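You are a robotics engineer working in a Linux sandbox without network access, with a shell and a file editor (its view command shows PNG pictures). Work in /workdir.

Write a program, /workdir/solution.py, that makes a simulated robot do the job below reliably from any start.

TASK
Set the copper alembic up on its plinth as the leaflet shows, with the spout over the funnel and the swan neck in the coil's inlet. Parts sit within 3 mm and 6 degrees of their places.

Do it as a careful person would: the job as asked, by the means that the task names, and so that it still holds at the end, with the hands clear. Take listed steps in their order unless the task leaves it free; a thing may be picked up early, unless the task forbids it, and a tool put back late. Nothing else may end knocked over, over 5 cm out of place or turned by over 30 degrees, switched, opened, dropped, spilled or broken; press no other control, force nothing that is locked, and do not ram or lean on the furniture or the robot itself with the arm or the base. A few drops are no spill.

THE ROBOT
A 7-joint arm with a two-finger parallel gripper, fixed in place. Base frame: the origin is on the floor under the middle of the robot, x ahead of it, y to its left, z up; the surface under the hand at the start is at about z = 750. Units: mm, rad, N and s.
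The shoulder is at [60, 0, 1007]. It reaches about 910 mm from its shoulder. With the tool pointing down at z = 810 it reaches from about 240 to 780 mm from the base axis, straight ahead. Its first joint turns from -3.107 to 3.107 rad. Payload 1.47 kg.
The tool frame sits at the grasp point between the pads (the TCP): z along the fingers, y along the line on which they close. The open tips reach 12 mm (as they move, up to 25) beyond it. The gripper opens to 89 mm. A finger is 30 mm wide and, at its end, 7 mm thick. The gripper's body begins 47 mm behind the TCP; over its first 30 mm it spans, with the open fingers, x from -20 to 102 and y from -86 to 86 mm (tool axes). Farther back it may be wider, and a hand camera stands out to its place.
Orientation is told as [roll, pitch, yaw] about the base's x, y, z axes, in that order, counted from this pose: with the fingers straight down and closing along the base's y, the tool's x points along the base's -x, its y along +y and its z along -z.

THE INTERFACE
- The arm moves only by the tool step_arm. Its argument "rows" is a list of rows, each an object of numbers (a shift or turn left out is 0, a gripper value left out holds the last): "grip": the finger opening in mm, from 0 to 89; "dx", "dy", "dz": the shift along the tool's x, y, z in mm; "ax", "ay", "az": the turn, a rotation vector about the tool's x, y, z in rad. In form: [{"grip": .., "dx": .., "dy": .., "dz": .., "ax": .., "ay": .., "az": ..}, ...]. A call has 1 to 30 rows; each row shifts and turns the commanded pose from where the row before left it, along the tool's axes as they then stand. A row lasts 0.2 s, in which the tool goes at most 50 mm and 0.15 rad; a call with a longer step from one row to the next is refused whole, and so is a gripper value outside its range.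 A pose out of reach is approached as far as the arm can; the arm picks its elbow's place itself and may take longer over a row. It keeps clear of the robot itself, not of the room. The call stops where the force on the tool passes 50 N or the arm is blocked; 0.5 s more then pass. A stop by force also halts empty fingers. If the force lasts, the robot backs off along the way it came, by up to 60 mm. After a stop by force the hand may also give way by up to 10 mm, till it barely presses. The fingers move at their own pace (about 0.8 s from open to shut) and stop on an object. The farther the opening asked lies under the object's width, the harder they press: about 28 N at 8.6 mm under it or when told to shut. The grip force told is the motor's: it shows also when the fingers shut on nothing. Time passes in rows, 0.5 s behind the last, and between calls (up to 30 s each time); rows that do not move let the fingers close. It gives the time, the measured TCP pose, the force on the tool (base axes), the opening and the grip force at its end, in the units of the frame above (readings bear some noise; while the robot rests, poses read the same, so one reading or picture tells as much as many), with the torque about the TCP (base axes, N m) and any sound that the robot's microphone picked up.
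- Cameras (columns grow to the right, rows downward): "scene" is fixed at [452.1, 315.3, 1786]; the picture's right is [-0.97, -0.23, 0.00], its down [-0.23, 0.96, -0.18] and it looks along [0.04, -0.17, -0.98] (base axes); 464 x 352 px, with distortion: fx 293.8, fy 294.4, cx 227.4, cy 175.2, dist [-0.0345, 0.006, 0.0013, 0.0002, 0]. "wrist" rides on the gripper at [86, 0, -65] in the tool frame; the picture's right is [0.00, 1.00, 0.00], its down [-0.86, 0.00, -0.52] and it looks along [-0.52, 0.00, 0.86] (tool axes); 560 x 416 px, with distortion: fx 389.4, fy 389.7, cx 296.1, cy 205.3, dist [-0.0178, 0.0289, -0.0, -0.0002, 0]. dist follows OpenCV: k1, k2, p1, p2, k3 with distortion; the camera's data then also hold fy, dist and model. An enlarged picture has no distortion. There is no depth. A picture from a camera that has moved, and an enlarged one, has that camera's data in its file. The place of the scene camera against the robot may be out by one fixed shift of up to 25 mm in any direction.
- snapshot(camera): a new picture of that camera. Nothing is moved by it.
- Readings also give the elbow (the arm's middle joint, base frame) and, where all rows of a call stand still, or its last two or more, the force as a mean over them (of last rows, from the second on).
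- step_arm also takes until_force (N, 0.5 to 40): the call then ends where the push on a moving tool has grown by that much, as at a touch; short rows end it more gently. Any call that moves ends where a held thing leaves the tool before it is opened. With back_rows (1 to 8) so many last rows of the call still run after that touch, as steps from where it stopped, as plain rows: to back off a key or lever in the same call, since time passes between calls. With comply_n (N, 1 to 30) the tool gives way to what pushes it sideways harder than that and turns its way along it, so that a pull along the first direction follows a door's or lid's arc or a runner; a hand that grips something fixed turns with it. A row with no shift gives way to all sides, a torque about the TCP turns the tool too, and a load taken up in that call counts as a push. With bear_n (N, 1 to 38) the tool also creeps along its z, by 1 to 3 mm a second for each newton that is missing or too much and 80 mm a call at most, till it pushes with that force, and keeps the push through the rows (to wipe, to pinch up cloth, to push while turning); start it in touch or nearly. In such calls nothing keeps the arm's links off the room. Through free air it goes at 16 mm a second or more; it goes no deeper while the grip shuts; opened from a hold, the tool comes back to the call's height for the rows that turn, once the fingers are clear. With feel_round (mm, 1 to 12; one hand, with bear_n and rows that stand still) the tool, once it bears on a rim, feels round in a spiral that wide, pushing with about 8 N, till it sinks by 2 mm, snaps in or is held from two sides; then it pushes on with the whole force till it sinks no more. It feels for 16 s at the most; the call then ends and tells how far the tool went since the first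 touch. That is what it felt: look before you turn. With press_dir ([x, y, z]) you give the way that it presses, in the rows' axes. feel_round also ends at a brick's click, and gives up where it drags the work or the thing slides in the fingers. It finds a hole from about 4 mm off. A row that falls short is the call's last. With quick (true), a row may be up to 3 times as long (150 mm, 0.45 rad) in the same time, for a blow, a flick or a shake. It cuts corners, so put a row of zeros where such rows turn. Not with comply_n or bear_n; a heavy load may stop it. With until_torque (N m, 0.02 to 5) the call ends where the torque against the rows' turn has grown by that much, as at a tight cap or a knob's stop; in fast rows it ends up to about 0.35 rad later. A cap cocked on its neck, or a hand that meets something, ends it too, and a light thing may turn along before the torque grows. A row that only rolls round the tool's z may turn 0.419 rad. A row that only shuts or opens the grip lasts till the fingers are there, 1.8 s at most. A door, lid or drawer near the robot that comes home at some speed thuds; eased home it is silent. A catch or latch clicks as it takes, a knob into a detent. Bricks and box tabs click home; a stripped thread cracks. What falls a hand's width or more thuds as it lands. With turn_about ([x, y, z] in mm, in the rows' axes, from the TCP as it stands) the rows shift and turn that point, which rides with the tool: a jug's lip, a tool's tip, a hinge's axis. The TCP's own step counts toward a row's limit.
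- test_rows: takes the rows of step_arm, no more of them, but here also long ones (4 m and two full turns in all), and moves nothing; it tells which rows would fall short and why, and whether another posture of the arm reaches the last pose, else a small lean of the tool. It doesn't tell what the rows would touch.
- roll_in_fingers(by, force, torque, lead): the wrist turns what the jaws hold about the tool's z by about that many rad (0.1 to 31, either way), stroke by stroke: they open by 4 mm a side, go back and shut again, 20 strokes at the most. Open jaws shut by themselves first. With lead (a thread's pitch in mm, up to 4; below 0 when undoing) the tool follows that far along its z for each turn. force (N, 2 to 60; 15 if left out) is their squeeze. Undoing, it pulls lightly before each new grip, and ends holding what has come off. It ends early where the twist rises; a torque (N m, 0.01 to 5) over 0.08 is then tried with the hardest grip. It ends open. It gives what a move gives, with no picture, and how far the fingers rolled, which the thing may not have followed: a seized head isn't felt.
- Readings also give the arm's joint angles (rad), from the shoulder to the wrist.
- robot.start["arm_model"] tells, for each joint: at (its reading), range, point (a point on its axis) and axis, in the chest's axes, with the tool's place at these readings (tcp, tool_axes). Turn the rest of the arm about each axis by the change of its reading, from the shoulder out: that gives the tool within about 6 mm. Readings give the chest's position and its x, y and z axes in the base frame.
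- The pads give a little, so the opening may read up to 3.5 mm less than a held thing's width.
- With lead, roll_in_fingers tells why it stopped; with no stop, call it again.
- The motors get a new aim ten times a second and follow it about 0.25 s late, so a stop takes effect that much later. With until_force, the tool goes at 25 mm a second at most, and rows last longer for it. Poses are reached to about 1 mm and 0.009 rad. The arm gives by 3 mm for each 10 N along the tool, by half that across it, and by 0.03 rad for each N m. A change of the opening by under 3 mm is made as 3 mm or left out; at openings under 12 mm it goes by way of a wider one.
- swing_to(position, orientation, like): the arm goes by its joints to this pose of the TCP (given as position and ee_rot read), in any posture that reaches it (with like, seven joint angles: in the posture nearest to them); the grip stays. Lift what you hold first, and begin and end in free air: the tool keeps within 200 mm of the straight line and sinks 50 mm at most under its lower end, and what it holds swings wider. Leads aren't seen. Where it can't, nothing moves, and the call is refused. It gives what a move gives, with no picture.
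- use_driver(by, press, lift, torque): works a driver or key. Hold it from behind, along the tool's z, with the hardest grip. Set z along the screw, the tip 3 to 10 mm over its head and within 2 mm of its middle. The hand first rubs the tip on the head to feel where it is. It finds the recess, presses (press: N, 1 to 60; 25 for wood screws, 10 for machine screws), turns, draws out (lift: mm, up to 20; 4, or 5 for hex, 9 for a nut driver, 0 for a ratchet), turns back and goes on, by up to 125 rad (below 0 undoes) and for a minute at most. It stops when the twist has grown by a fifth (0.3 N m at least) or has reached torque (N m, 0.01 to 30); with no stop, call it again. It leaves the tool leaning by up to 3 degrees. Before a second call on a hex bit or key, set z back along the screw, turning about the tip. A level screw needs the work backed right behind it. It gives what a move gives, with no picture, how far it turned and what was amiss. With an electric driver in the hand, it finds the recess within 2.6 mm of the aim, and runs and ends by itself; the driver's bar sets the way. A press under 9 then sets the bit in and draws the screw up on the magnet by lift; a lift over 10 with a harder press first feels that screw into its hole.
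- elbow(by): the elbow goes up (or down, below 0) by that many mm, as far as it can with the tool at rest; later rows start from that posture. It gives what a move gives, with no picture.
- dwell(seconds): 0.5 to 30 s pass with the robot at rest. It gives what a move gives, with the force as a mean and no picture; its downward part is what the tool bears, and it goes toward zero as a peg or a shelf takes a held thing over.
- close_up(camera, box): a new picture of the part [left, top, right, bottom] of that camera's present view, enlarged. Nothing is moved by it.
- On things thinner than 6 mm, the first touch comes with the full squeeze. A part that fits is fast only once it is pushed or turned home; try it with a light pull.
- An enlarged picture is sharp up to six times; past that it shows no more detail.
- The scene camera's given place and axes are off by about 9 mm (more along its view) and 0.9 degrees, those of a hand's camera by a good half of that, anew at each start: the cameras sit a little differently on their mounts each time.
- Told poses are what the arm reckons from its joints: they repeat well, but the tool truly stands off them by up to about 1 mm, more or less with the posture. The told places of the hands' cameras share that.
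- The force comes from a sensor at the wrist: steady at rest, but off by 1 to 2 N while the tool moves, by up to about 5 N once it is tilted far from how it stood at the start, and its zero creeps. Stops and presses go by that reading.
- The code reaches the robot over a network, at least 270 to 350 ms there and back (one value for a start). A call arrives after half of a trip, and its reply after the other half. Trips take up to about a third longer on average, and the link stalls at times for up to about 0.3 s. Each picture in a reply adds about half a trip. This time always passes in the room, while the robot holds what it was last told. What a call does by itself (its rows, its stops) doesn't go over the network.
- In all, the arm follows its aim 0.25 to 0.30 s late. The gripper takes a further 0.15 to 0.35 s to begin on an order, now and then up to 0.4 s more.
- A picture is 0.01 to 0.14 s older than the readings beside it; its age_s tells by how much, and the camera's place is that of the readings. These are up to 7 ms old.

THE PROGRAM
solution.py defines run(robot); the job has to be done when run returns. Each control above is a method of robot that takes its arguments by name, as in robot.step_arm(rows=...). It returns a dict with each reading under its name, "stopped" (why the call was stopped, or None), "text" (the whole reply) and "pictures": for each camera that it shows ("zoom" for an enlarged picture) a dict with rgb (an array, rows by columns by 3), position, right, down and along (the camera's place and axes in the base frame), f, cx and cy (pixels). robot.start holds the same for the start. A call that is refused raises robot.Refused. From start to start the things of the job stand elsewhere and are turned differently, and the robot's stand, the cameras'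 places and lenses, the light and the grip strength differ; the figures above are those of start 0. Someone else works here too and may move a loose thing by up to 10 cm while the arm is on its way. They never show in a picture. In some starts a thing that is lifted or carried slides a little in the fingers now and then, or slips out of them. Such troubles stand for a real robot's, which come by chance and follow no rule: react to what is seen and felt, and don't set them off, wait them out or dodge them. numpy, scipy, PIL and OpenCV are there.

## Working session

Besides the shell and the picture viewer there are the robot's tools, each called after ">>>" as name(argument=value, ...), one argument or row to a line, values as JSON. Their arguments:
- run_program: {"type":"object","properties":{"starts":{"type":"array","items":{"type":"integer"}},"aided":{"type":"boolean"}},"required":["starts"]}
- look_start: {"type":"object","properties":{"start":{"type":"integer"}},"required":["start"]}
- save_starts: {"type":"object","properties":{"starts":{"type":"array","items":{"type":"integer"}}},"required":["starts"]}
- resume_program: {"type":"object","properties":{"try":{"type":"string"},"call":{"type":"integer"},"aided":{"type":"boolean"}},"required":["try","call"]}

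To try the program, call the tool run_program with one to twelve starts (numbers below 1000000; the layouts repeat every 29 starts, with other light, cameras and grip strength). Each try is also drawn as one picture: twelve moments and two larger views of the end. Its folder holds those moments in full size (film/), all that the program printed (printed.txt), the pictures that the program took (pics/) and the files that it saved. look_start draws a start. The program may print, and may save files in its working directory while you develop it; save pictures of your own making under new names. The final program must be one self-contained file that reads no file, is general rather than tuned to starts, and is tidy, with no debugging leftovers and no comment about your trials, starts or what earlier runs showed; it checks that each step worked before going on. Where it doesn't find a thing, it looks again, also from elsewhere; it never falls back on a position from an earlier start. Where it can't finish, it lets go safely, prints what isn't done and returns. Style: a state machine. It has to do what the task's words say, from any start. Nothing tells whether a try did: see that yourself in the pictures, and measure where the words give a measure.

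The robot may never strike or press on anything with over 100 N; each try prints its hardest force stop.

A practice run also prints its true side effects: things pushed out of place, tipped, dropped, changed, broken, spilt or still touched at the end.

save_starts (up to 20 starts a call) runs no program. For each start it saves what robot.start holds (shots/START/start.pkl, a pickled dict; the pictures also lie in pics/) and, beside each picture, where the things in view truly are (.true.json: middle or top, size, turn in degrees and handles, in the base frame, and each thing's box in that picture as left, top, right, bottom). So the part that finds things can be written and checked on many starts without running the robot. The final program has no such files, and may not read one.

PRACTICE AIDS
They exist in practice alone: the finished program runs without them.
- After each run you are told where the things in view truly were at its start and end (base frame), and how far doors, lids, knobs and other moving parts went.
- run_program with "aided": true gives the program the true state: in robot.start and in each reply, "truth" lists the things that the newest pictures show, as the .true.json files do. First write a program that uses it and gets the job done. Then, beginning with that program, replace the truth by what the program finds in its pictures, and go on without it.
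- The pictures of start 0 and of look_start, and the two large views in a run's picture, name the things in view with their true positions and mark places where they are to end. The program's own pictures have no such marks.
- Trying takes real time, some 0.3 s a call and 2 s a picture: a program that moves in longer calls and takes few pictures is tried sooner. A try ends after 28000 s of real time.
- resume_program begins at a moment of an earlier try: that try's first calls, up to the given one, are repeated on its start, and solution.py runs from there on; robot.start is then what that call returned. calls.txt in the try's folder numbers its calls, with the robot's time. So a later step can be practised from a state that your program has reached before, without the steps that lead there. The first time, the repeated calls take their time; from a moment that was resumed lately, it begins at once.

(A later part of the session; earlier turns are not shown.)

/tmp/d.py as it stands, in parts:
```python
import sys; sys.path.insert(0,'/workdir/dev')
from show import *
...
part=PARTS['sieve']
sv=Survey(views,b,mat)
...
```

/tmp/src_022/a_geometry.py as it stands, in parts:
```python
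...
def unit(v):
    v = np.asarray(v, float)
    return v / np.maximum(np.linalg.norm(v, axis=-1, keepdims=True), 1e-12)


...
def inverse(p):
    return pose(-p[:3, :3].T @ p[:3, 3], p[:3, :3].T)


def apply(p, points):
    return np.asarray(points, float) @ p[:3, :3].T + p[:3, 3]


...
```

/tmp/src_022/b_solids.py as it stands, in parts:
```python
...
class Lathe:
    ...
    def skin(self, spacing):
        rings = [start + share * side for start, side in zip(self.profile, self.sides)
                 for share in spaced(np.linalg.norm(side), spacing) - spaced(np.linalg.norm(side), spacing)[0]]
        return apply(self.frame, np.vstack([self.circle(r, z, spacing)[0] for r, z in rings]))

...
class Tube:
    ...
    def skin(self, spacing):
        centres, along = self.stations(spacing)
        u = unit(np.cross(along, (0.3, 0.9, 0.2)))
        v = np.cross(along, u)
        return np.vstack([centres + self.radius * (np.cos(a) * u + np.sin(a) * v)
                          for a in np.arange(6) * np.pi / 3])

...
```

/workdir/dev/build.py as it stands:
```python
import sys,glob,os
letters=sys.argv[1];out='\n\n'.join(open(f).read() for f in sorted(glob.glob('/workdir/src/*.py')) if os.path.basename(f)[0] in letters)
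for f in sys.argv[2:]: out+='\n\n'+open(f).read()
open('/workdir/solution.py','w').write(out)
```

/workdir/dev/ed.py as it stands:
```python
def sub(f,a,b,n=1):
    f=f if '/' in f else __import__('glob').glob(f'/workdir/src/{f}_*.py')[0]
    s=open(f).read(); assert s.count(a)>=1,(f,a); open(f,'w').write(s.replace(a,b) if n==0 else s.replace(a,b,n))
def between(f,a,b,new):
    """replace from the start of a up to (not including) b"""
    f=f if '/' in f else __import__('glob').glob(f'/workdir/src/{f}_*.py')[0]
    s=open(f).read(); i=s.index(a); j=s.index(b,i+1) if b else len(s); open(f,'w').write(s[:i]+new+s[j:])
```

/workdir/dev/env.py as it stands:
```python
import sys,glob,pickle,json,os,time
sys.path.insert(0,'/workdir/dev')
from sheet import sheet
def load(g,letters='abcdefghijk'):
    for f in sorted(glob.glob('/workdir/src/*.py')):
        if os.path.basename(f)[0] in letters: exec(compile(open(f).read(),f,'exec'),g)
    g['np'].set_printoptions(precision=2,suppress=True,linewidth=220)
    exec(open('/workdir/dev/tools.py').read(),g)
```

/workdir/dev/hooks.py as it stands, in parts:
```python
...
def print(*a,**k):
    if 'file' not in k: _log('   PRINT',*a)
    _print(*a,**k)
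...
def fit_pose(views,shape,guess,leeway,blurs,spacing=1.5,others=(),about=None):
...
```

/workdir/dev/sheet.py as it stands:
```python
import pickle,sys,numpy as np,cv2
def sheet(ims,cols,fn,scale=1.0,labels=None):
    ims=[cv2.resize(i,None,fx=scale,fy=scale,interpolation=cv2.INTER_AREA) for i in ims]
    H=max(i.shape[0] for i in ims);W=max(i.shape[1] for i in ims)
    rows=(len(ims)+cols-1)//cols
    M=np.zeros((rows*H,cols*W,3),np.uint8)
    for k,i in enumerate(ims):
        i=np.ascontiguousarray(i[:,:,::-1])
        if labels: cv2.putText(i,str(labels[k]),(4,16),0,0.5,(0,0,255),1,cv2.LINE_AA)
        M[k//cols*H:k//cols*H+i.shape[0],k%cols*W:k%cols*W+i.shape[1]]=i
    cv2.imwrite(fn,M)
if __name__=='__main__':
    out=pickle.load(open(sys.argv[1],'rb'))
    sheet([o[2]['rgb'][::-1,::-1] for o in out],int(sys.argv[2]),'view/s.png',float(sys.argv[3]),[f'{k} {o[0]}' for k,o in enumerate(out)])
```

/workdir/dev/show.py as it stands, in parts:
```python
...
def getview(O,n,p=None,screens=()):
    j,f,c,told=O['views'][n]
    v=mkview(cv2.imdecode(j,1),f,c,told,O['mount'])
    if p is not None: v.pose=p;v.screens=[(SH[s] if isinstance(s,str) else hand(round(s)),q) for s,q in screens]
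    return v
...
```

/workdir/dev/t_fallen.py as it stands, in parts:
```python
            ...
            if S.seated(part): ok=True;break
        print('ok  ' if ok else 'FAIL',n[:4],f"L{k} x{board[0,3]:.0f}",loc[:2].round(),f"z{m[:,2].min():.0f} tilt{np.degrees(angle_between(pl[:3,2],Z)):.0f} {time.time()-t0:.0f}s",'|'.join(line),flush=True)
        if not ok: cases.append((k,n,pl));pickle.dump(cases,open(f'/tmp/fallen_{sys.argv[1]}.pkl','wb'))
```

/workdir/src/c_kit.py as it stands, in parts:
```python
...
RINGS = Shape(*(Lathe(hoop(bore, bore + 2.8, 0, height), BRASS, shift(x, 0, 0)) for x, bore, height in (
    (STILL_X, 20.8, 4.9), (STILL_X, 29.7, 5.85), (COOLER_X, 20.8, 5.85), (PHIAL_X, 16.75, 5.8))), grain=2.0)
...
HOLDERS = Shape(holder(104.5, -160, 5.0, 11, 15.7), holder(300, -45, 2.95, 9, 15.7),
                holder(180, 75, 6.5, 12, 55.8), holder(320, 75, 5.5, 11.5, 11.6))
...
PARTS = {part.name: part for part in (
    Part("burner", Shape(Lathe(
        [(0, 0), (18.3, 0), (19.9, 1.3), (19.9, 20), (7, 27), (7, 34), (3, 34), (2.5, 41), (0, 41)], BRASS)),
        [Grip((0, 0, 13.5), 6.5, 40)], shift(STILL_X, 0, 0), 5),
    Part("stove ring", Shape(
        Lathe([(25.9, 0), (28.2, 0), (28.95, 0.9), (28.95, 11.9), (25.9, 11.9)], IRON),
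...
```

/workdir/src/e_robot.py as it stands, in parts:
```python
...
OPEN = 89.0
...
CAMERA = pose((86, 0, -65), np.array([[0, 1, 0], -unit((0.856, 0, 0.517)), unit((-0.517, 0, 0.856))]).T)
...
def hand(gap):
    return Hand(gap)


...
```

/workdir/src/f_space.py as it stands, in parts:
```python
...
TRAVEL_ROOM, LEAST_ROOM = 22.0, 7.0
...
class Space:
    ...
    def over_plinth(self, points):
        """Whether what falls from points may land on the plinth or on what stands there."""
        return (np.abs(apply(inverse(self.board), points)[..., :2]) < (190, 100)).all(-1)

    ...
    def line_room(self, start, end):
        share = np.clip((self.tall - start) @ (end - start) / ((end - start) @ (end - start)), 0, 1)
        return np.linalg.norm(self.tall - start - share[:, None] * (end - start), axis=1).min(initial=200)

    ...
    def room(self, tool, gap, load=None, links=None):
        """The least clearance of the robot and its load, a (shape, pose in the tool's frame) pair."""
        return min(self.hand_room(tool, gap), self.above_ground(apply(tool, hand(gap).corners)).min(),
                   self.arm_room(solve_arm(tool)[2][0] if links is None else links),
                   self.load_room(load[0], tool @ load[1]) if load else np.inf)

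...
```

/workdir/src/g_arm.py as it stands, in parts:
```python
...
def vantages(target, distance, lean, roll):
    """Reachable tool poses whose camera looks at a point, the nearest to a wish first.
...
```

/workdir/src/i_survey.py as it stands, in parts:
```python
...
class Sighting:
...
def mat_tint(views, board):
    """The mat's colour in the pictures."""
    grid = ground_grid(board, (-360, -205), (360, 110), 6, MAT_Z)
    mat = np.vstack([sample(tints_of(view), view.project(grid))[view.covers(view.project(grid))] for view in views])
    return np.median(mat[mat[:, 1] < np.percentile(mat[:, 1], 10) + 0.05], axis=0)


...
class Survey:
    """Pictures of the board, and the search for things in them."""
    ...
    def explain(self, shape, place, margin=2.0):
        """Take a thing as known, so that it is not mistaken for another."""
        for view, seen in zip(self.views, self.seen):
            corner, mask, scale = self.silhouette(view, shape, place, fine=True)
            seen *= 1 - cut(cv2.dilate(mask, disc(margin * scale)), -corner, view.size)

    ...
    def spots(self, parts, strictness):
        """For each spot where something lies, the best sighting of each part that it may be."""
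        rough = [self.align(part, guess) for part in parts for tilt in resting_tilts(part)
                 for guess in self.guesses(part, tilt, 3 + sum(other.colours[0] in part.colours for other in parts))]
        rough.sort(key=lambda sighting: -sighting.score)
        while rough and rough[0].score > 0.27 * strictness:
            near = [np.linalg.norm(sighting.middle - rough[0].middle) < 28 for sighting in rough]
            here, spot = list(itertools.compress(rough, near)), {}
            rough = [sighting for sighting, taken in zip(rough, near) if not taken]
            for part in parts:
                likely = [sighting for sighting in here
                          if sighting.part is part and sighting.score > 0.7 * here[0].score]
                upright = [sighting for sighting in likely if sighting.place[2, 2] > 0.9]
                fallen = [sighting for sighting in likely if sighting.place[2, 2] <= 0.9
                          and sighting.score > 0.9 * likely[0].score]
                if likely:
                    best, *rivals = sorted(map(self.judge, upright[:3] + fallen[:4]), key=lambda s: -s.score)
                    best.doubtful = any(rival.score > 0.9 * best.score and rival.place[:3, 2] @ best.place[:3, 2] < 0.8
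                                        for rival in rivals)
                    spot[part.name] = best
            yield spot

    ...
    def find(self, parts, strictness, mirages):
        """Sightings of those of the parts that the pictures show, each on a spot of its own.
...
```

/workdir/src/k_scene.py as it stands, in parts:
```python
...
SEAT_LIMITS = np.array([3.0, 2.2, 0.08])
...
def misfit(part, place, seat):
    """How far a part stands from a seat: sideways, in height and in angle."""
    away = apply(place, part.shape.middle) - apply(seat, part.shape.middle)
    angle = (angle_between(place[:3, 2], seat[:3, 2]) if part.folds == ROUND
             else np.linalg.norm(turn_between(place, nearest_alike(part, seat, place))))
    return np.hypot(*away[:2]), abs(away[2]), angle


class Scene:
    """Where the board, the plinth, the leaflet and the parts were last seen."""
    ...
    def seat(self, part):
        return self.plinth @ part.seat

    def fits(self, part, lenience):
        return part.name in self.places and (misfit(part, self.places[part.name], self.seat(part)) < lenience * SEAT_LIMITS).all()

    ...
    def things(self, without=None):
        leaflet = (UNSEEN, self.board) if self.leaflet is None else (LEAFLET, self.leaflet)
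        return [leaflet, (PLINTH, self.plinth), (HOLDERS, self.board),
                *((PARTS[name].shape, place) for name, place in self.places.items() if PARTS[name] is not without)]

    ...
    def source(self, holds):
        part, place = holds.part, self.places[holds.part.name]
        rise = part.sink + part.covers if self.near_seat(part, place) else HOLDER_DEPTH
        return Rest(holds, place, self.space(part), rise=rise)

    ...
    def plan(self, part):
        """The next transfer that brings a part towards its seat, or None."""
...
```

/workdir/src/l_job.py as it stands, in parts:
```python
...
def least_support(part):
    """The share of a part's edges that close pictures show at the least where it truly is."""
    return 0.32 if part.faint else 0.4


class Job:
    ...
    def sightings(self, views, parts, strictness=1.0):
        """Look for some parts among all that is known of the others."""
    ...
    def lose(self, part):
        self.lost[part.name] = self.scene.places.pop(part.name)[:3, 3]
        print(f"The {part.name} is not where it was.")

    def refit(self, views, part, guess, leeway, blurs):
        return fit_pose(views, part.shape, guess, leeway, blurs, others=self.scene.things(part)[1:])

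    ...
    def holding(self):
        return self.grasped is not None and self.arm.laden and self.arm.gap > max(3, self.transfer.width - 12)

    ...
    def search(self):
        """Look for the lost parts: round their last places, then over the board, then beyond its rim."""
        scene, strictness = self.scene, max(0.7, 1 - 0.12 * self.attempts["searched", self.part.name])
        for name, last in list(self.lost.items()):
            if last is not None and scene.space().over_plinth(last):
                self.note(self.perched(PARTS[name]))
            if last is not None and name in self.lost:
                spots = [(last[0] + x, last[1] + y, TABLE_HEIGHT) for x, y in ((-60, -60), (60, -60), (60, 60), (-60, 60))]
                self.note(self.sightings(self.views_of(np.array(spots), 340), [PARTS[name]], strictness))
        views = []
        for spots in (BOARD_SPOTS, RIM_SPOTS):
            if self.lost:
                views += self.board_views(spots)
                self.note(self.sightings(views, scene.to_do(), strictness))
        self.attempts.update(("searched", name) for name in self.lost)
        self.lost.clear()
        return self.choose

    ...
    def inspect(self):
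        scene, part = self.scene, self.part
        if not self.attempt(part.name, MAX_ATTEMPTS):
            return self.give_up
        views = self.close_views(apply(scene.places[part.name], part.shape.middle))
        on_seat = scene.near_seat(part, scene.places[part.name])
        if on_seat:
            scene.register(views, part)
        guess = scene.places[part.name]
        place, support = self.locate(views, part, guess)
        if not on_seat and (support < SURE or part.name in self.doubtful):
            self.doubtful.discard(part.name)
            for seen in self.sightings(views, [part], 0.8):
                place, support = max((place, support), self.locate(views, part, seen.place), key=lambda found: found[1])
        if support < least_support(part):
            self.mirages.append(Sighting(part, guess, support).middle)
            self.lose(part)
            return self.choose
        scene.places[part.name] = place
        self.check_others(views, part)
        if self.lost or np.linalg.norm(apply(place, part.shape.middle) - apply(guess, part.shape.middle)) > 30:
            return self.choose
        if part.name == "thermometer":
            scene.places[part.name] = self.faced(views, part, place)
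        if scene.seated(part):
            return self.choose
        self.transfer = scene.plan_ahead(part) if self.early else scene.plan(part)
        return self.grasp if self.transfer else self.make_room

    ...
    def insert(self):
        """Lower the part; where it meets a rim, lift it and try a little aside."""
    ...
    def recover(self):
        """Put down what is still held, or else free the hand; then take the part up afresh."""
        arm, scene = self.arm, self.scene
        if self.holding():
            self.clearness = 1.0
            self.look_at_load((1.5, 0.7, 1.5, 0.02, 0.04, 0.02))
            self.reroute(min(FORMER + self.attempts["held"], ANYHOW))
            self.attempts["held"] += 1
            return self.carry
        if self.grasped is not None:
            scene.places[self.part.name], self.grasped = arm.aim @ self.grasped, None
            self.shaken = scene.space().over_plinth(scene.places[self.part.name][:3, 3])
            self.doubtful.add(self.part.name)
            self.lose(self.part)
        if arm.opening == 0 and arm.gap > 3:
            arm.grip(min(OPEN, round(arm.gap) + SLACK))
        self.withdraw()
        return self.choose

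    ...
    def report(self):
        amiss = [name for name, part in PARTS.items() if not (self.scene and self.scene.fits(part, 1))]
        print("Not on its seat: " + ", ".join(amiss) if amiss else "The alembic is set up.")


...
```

View /workdir/view/a.png

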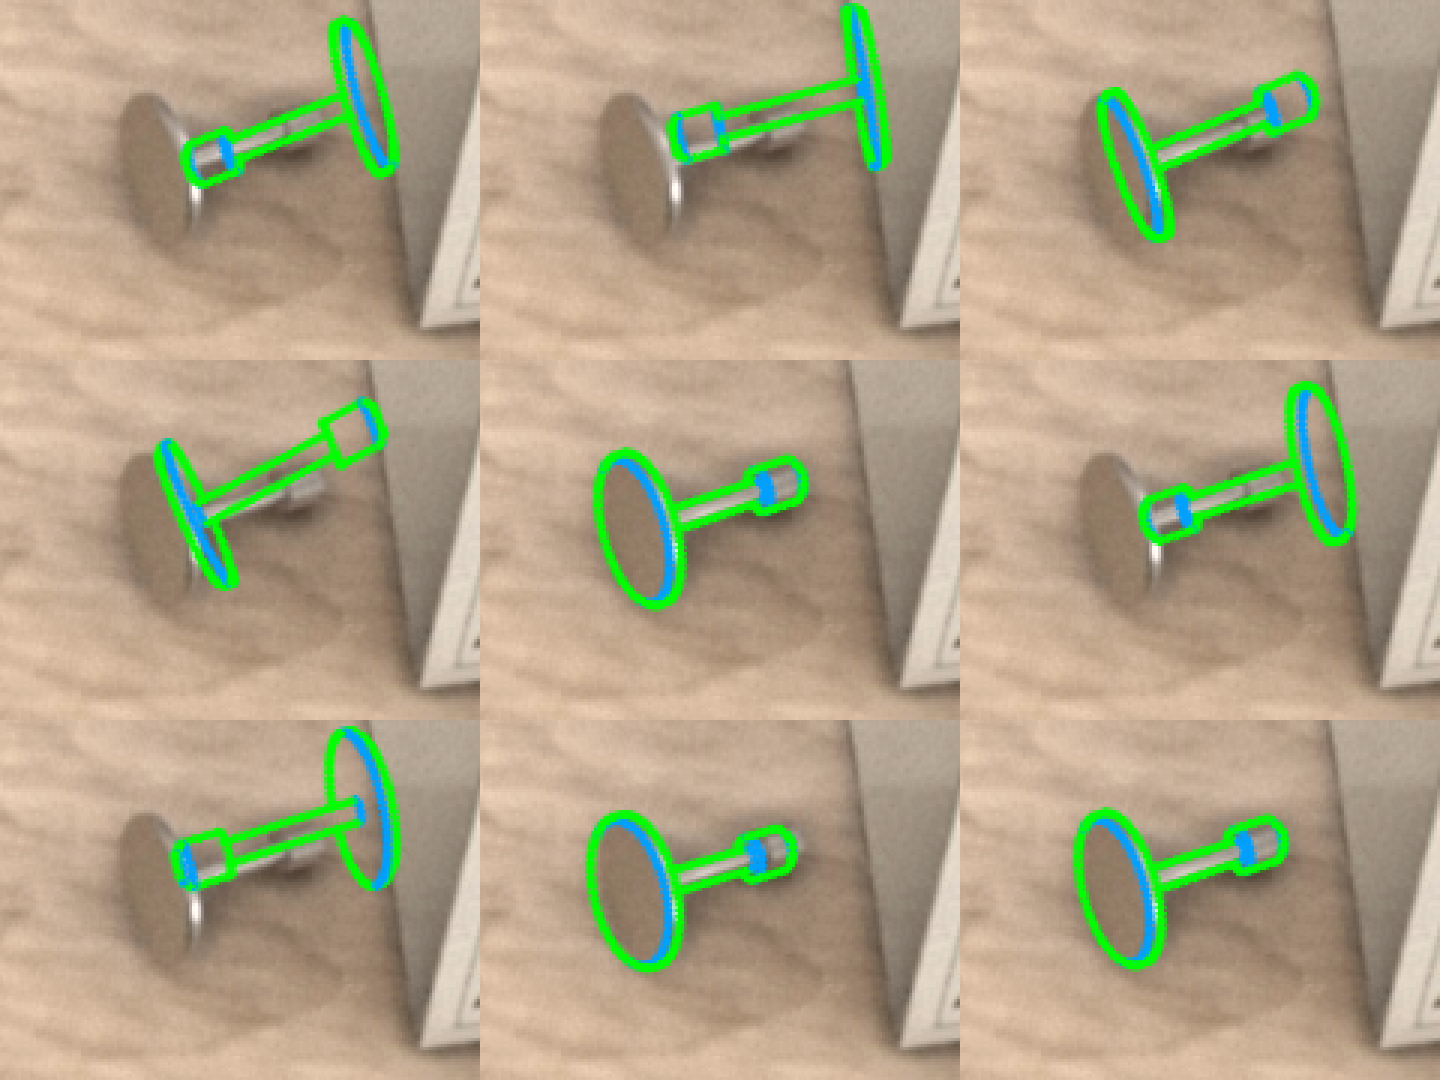

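```bash
cd /workdir && cat > /tmp/st.py <<'E'
import glob,re,collections,numpy as np
R=collections.defaultdict(list)
for f in sorted(glob.glob('runs/02[0-7]_start*/log.txt')):
    cur=None
    for l in open(f):
        m=re.search(r'#\d+ ([A-Z_]+) ?(.*)',l)
        if m and not l.split('#')[1].split(' ',1)[1].startswith(' '):
            if cur and cur[1]: R[cur[0],cur[2]].append((max(cur[1]),f[5:-8]))
            cur=[m.group(2).strip(),[],'ok'] if m.group(1)=='INSPECT' else None
        elif cur:
            m=re.search(r'fit\d+ (locate|<genexpr>)\s+(\w+ ?\w*?)\s+v.* sup ([\d.]+)',l)
            if m and m.group(2).strip()==cur[0]: cur[1].append(float(m.group(3)))
            if f'The {cur[0]} is not where' in l: cur[2]='lost'
for k in sorted(R):
    v=sorted(R[k]);print(k,len(v),[(a,b[-9:]) for a,b in v[:3]] if k[1]=='ok' else [a for a,b in v],'median',np.median([a for a,b in v]))
E
python /tmp/st.py
```

```text
('boiler', 'ok') 51 [(0.58, '_start224'), (0.63, '_start224'), (0.63, 'start1030')] median 0.7
('bucket', 'ok') 73 [(0.59, 'start1030'), (0.6, '_start224'), (0.62, 'start1030')] median 0.7
('burner', 'ok') 59 [(0.65, '_start224'), (0.67, '_start227'), (0.68, '_start213')] median 0.75
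('coil', 'ok') 81 [(0.44, '_start224'), (0.47, '_start227'), (0.48, '_start224')] median 0.52
('column', 'ok') 56 [(0.54, '_start224'), (0.59, '_start224'), (0.61, '_start224')] median 0.73
('funnel', 'ok') 41 [(0.73, 'start1033'), (0.76, '_start228'), (0.77, '_start221')] median 0.88
('helmet', 'ok') 54 [(0.51, 'start1030'), (0.52, 'start1021'), (0.52, 'start1029')] median 0.62
('pedestal', 'ok') 41 [(0.67, 'start1030'), (0.74, '_start208'), (0.74, '_start216')] median 0.79
('phial', 'ok') 42 [(0.61, 'start1030'), (0.66, '_start208'), (0.66, '_start227')] median 0.73
('sieve', 'lost') 2 [0.39, 0.39] median 0.39
('sieve', 'ok') 85 [(0.41, '_start208'), (0.41, '_start208'), (0.42, '_start208')] median 0.65
('stove ring', 'ok') 54 [(0.56, '_start230'), (0.59, '_start227'), (0.6, '_start230')] median 0.67
('swan neck', 'lost') 3 [0.32, 0.33, 0.38] median 0.33
('swan neck', 'ok') 93 [(0.45, '_start230'), (0.5, '_start230'), (0.52, 'start1030')] median 0.72
('thermometer', 'lost') 6 [0.23, 0.24, 0.24, 0.24, 0.25, 0.35] median 0.24
('thermometer', 'ok') 142 [(0.41, '_start225'), (0.51, 'start1030'), (0.52, '_start206')] median 0.62
```

```bash
cd /workdir && cat > /tmp/e3.py <<'E'
import sys; sys.path.insert(0,'/workdir/dev')
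from ed import *
sub('i','''                          and sighting.score > 0.9 * likely[0].score]''','''                          and sighting.score > 0.9 * strictness * likely[0].score]''')
sub('i','''upright[:3] + fallen[:4]), key''','''upright[:3] + fallen[:4 + 6 // len(parts)]), key''')
sub('i','if sighting.part is part and sighting.score > 0.7 * here[0].score]','if sighting.part is part and sighting.score > 0.7 * strictness * here[0].score]')
sub('l','max(0.7, 1 - 0.12 * self.attempts["searched", self.part.name])','max(0.55, 0.88 - 0.12 * self.attempts["searched", self.part.name])')
sub('l','return 0.32 if part.faint else 0.4','return 0.3 if part.faint else 0.4')
sub('l','self.sightings(views, [part], 0.8)','self.sightings(views, [part], 0.7)')
E
python /tmp/e3.py; cat > /tmp/d2.py <<'E'
exec(open('/tmp/d.py').read().split('ims=[]')[0])
for st in (.88,.76,.64,.55):
    t0=time.time();r=sv.find([part],st,[]);print(st,round(time.time()-t0,1),[(round(s.score,2),s.middle,s.place[:3,2],s.doubtful) for s in r])
pl2,fit=fit_pose(views,part.shape,r[0].place,(3, 3, 2, 0.08, 0.08, 0.1), (3, 1.8, 1, 0.6))
S.places['sieve']=pl2
space=S.space();target=apply(pl2,part.shape.middle)
for dist in (200,260,330):
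  for lean,roll in ((0.2,-1),(0.2,1),(0.2,-2.4),(0.2,2.4)):
    tools=vantages(target,dist,lean,roll)
    a=[space.room(t,OPEN)>TRAVEL_ROOM for t in tools]
    c=[space.line_room((t@CAMERA)[:3,3],target+100*unit((t@CAMERA)[:3,3]-target))>20 for t in tools]
    print(dist,lean,roll,len(tools),sum(a),sum(c),np.logical_and(a,c).sum())
t0=time.time();t=S.plan(part);print(time.time()-t0,t and (t.cost,t.width,(t.source@t.hold),t.target))
E
python /tmp/d2.py
```

```text
0.88 1.0 []
0.76 1.1 [(np.float64(0.28), array([802.37, 104.72, 765.53]), array([ 0.52, -0.8 , -0.29]), False)]
0.64 1.5 [(np.float64(0.28), array([802.42, 104.69, 765.48]), array([ 0.52, -0.81, -0.29]), False)]
0.55 1.8 [(np.float64(0.28), array([802.42, 104.69, 765.48]), array([ 0.52, -0.81, -0.29]), False)]
200 0.2 -1 41 24 40 24
200 0.2 1 42 23 34 22
200 0.2 -2.4 32 17 30 17
200 0.2 2.4 31 11 29 11
260 0.2 -1 41 34 41 34
260 0.2 1 40 37 37 34
260 0.2 -2.4 36 19 32 19
260 0.2 2.4 36 23 33 23
330 0.2 -1 46 43 46 43
330 0.2 1 45 44 44 43
330 0.2 -2.4 43 30 39 29
330 0.2 2.4 44 36 41 36
4.4098756313323975 (np.float64(19.454536985078008), np.int64(12), array([[ -0.45,   0.84,   0.3 , 817.25],
       [  0.71,   0.54,  -0.46,  81.73],
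       [ -0.55,   0.01,  -0.84, 780.68],
       [  0.  ,   0.  ,   0.  ,   1.  ]]), array([[ -0.98,   0.07,   0.2 , 448.38],
       [  0.21,   0.28,   0.94, -10.6 ],
       [  0.01,   0.96,  -0.29, 779.61],
       [  0.  ,   0.  ,   0.  ,   1.  ]]))
```

```bash
cd /workdir && grep -n "coil" runs/027_start1038/log.txt | cut -c1-200 | tail -32; python - <<'E'
import sys; sys.path.insert(0,'/workdir/dev')
from env import *; load(globals(),'abcdefghijk')
for d in sorted(glob.glob('runs/027_start*')):
    O=pickle.load(open(d+'/out.pkl','rb'));b,p,l,pl=O['scene'];S=Scene(b,p)
    print(d[-4:],' '.join(f"{n[:3]} {m[0]:.1f}/{m[1]:.1f}/{np.degrees(m[2]):.0f}" for n in pl for m in [misfit(PARTS[n],pl[n],S.seat(PARTS[n]))] if (np.array(m)>0.5*SEAT_LIMITS).any()))
E
```

```text
5:  49.7 #31    found [7, 8, 9, 10, 11, 12, 13, 14] [('burner', 0.68, ''), ('stove ring', 0.51, '?'), ('boiler', 0.74, ''), ('column', 0.72, ''), ('sieve', 0.73, ''), ('helmet', 0.63, ''), ('pedestal'
315: 559.3 #312    fit154 check_others    coil        v[97] sup 0.57 n 1108 d[ 0.15 -0.7   0.17] r[ 1.29 -0.02  0.67]
319: 559.3 #312 INSPECT coil
320: 567.8 #316    fit157 <genexpr>       coil        v[99, 100] sup 0.56 n 2065 d[ 0.21  0.05 -0.75] r[0.28 0.02 0.02]
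321: 573.8 #318    fit158 locate          coil        v[99, 100, 101] sup 0.52 n 3198 d[-0.06  0.09 -0.14] r[-0.08 -0.1  -0.07]
322: 573.8 #318    found [99, 100, 101] [('coil', 0.69, array([460.99,  59.52, 785.08]), '')]
323: 573.8 #318    fit159 <genexpr>       coil        v[99, 100, 101] sup 0.52 n 3195 d[ 0.02 -0.01  0.02] r[-0.05  0.02 -0.08]
324: 573.8 #318    fit160 locate          coil        v[99, 100, 101] sup 0.52 n 3202 d[-0.03 -0.01  0.04] r[ 0.02  0.03 -0.1 ]
327: 573.8 #318 GRASP coil
328: 584.7 #321    fit161 grasp           coil        v[102] sup 0.55 n 1042 d[ 0.02 -0.07  0.16] r[-0.22  0.08 -0.03]
332: 593.1 #326    fit162 look_at_load    coil        v[103] sup 0.57 n  815 d[ 0.18  0.54 -0.35] r[0.02 0.01 0.24]
333: 593.1 #326 CARRY coil
334: 598.4 #327 INSERT coil
335: 598.4 #328    fit163 look_at_load    coil        v[104] sup 0.57 n  819 d[-0.    0.   -0.14] r[0.07 0.1  0.18]
338: 601.5 #330    fit166 look_at_load    coil        v[105] sup 0.57 n  819 d[-0.06  0.    0.04] r[-0.12  0.15  0.04]
347: 625.4 #341    fit169 look_at_load    coil        v[106] sup 0.45 n  373 d[-0.01 -0.12  0.17] r[ 0.09 -0.3   0.02]
348: 625.4 #341 RELEASE coil
350: 629.9 #343 CHECK coil
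352: 629.9 #344    fit171 check           coil        v[107] sup 0.43 n  645 d[-1.19  1.03  0.12] r[-0.01 -0.31 -0.11]
354: 629.9 #344 INSPECT coil
357: 638.8 #349    fit173 <genexpr>       coil        v[108, 109] sup 0.52 n 1218 d[-0.42 -0.29 -0.44] r[-0.67 -0.07 -2.43]
358: 645.2 #351    fit174 locate          coil        v[108, 109, 110] sup 0.44 n 2326 d[-0.49  0.56  0.2 ] r[ 0.98  0.73 -0.14]
385: 669.2 #365    fit191 apparent_target coil        v[115] sup 0.33 n  321 d[-0.44  0.04  0.02] r[0.01 0.16 0.  ]
393: 672.5 #367    fit199 apparent_target coil        v[115, 116] sup 0.37 n  629 d[-0.11  0.22  0.02] r[0.05 0.3  0.01]
506: 820.4 #446    fit264 review          coil        v[141, 142] sup 0.43 n 1020 d[ 0.78 -1.33  0.24] r[ 0.3  -0.34 -0.03]
517: 820.4 #446    PRINT Not on its seat: coil
1016 swa 0.7/1.8/1
1017 
1021 swa 0.6/1.1/0
1023 swa 0.7/1.2/2 the 356.8/249.0/50
1024 coi 2.1/0.4/2 the 1.6/1.7/1 swa 0.9/1.7/2
1027 col 1.9/0.0/0 hel 282.1/161.9/0 ped 155.1/14.2/0 phi 309.6/13.9/2 fun 325.0/68.0/68 buc 295.7/96.5/30 coi 271.6/103.6/96 swa 278.4/166.6/3 the 300.2/248.2/93 sie 402.2/138.5/3
1029 coi 0.8/0.7/2
1030 coi 1.6/0.3/3 swa 2.1/0.1/3 the 0.2/1.1/1
1033 boi 1.6/0.1/0 coi 0.5/0.4/2
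1034 
1038 coi 3.2/0.1/2 swa 0.7/1.4/0 the 1.4/1.7/0
1040 hel 1.9/0.4/0 coi 0.6/0.1/4 swa 2.4/0.3/1 the 2.1/0.2/1
```

```bash
cd /workdir && cat > /tmp/e4.py <<'E'
import sys; sys.path.insert(0,'/workdir/dev')
from ed import *
sub('l','self.scene.fits(part, 1))]','self.scene.fits(part, 1.3))]')
sub('l','''            self.mirages.append(Sighting(part, guess, support).middle)
            self.lose(part)
''','''            self.dismiss(part)
''')
sub('l','''    def refit(self,''','''    def dismiss(self, part):
        """Give a part's place up as a mistaken one."""
        self.mirages.append(apply(self.scene.places[part.name], part.shape.skin.mean(0)))
        self.lose(part)

    def refit(self,''')
between('l','        if self.grasped is not None:\n            scene.places[self.part.name], self.grasped','        if arm.opening == 0 and arm.gap > 3','''        if self.grasped is not None:
            scene.places[part.name], self.grasped = arm.aim @ self.grasped, None
            self.shaken = scene.space().over_plinth(scene.places[part.name][:3, 3])
            self.lose(part)
        if part:
            self.doubtful.add(part.name)
            if part.name in scene.places and self.attempts["setbacks", part.name] % 3 == 0:
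                self.dismiss(part)
''')
sub('l','''        arm, scene = self.arm, self.scene
        if self.holding():
            self.clearness = 1.0''','''        arm, scene, part = self.arm, self.scene, self.part
        if self.holding():
            self.clearness = 1.0''')
E
python /tmp/e4.py; cat > dev/t_resurvey.py <<'E'
import sys; sys.path.insert(0,'/workdir/dev')
from show import *
import show,re
load(show.__dict__,'jk');from show import *
for d in sorted(glob.glob(f'runs/{sys.argv[1]}_start*')):
    O=pickle.load(open(d+'/out.pkl','rb'));b,p,l,pl=O['scene']
    def gv(n):
        v=getview(O,n);v.screens=[(hand(89),inverse(CAMERA@O['mount']))];return v
    line=next(x for x in open(d+'/log.txt') if 'found' in x);nums=eval(re.search(r'found (\[.*?\])',line).group(1))
    wide=[gv(n) for n in nums];mat=mat_tint(wide,b);S=Scene(b,p);S.leaflet=l
    t0=time.time();sv=Survey(wide,b,mat);sv.explain(*S.things()[0],8);sv.explain(RINGS,p,1);sv.explain(HOLDERS,b,0)
    r=sv.find(list(PARTS.values()),1.0,[]);out=[]
    for s in r:
        F=next((F for F in O['fits'] if F['name']==s.part.name and 'locate' in F['chain']),None)
        if F:
            e=np.linalg.norm(apply(F['guess'],s.part.shape.middle)-apply(s.place,s.part.shape.middle))
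            if e>2: out.append((s.part.name,round(e)))
    print(d[-4:],len(r),f"{time.time()-t0:.0f}s",out,flush=True)
E
python dev/t_resurvey.py 027
```

```text
1016 13 42s [('thermometer', 4)]
1017 13 41s []
1021 13 38s []
1023 13 37s []
1024 13 40s [('column', 4), ('funnel', 3)]
1027 13 39s []
1029 13 38s []
1030 13 41s []
1033 13 43s []
1034 13 37s []
1038 13 43s []
1040 13 41s []
```

```bash
cd /workdir && python dev/build.py abcdefghijkl dev/hooks.py && python -c "import ast;ast.parse(open('solution.py').read())" && python -m pyflakes solution.py 2>/dev/null | head
```

```text
(no output)
```

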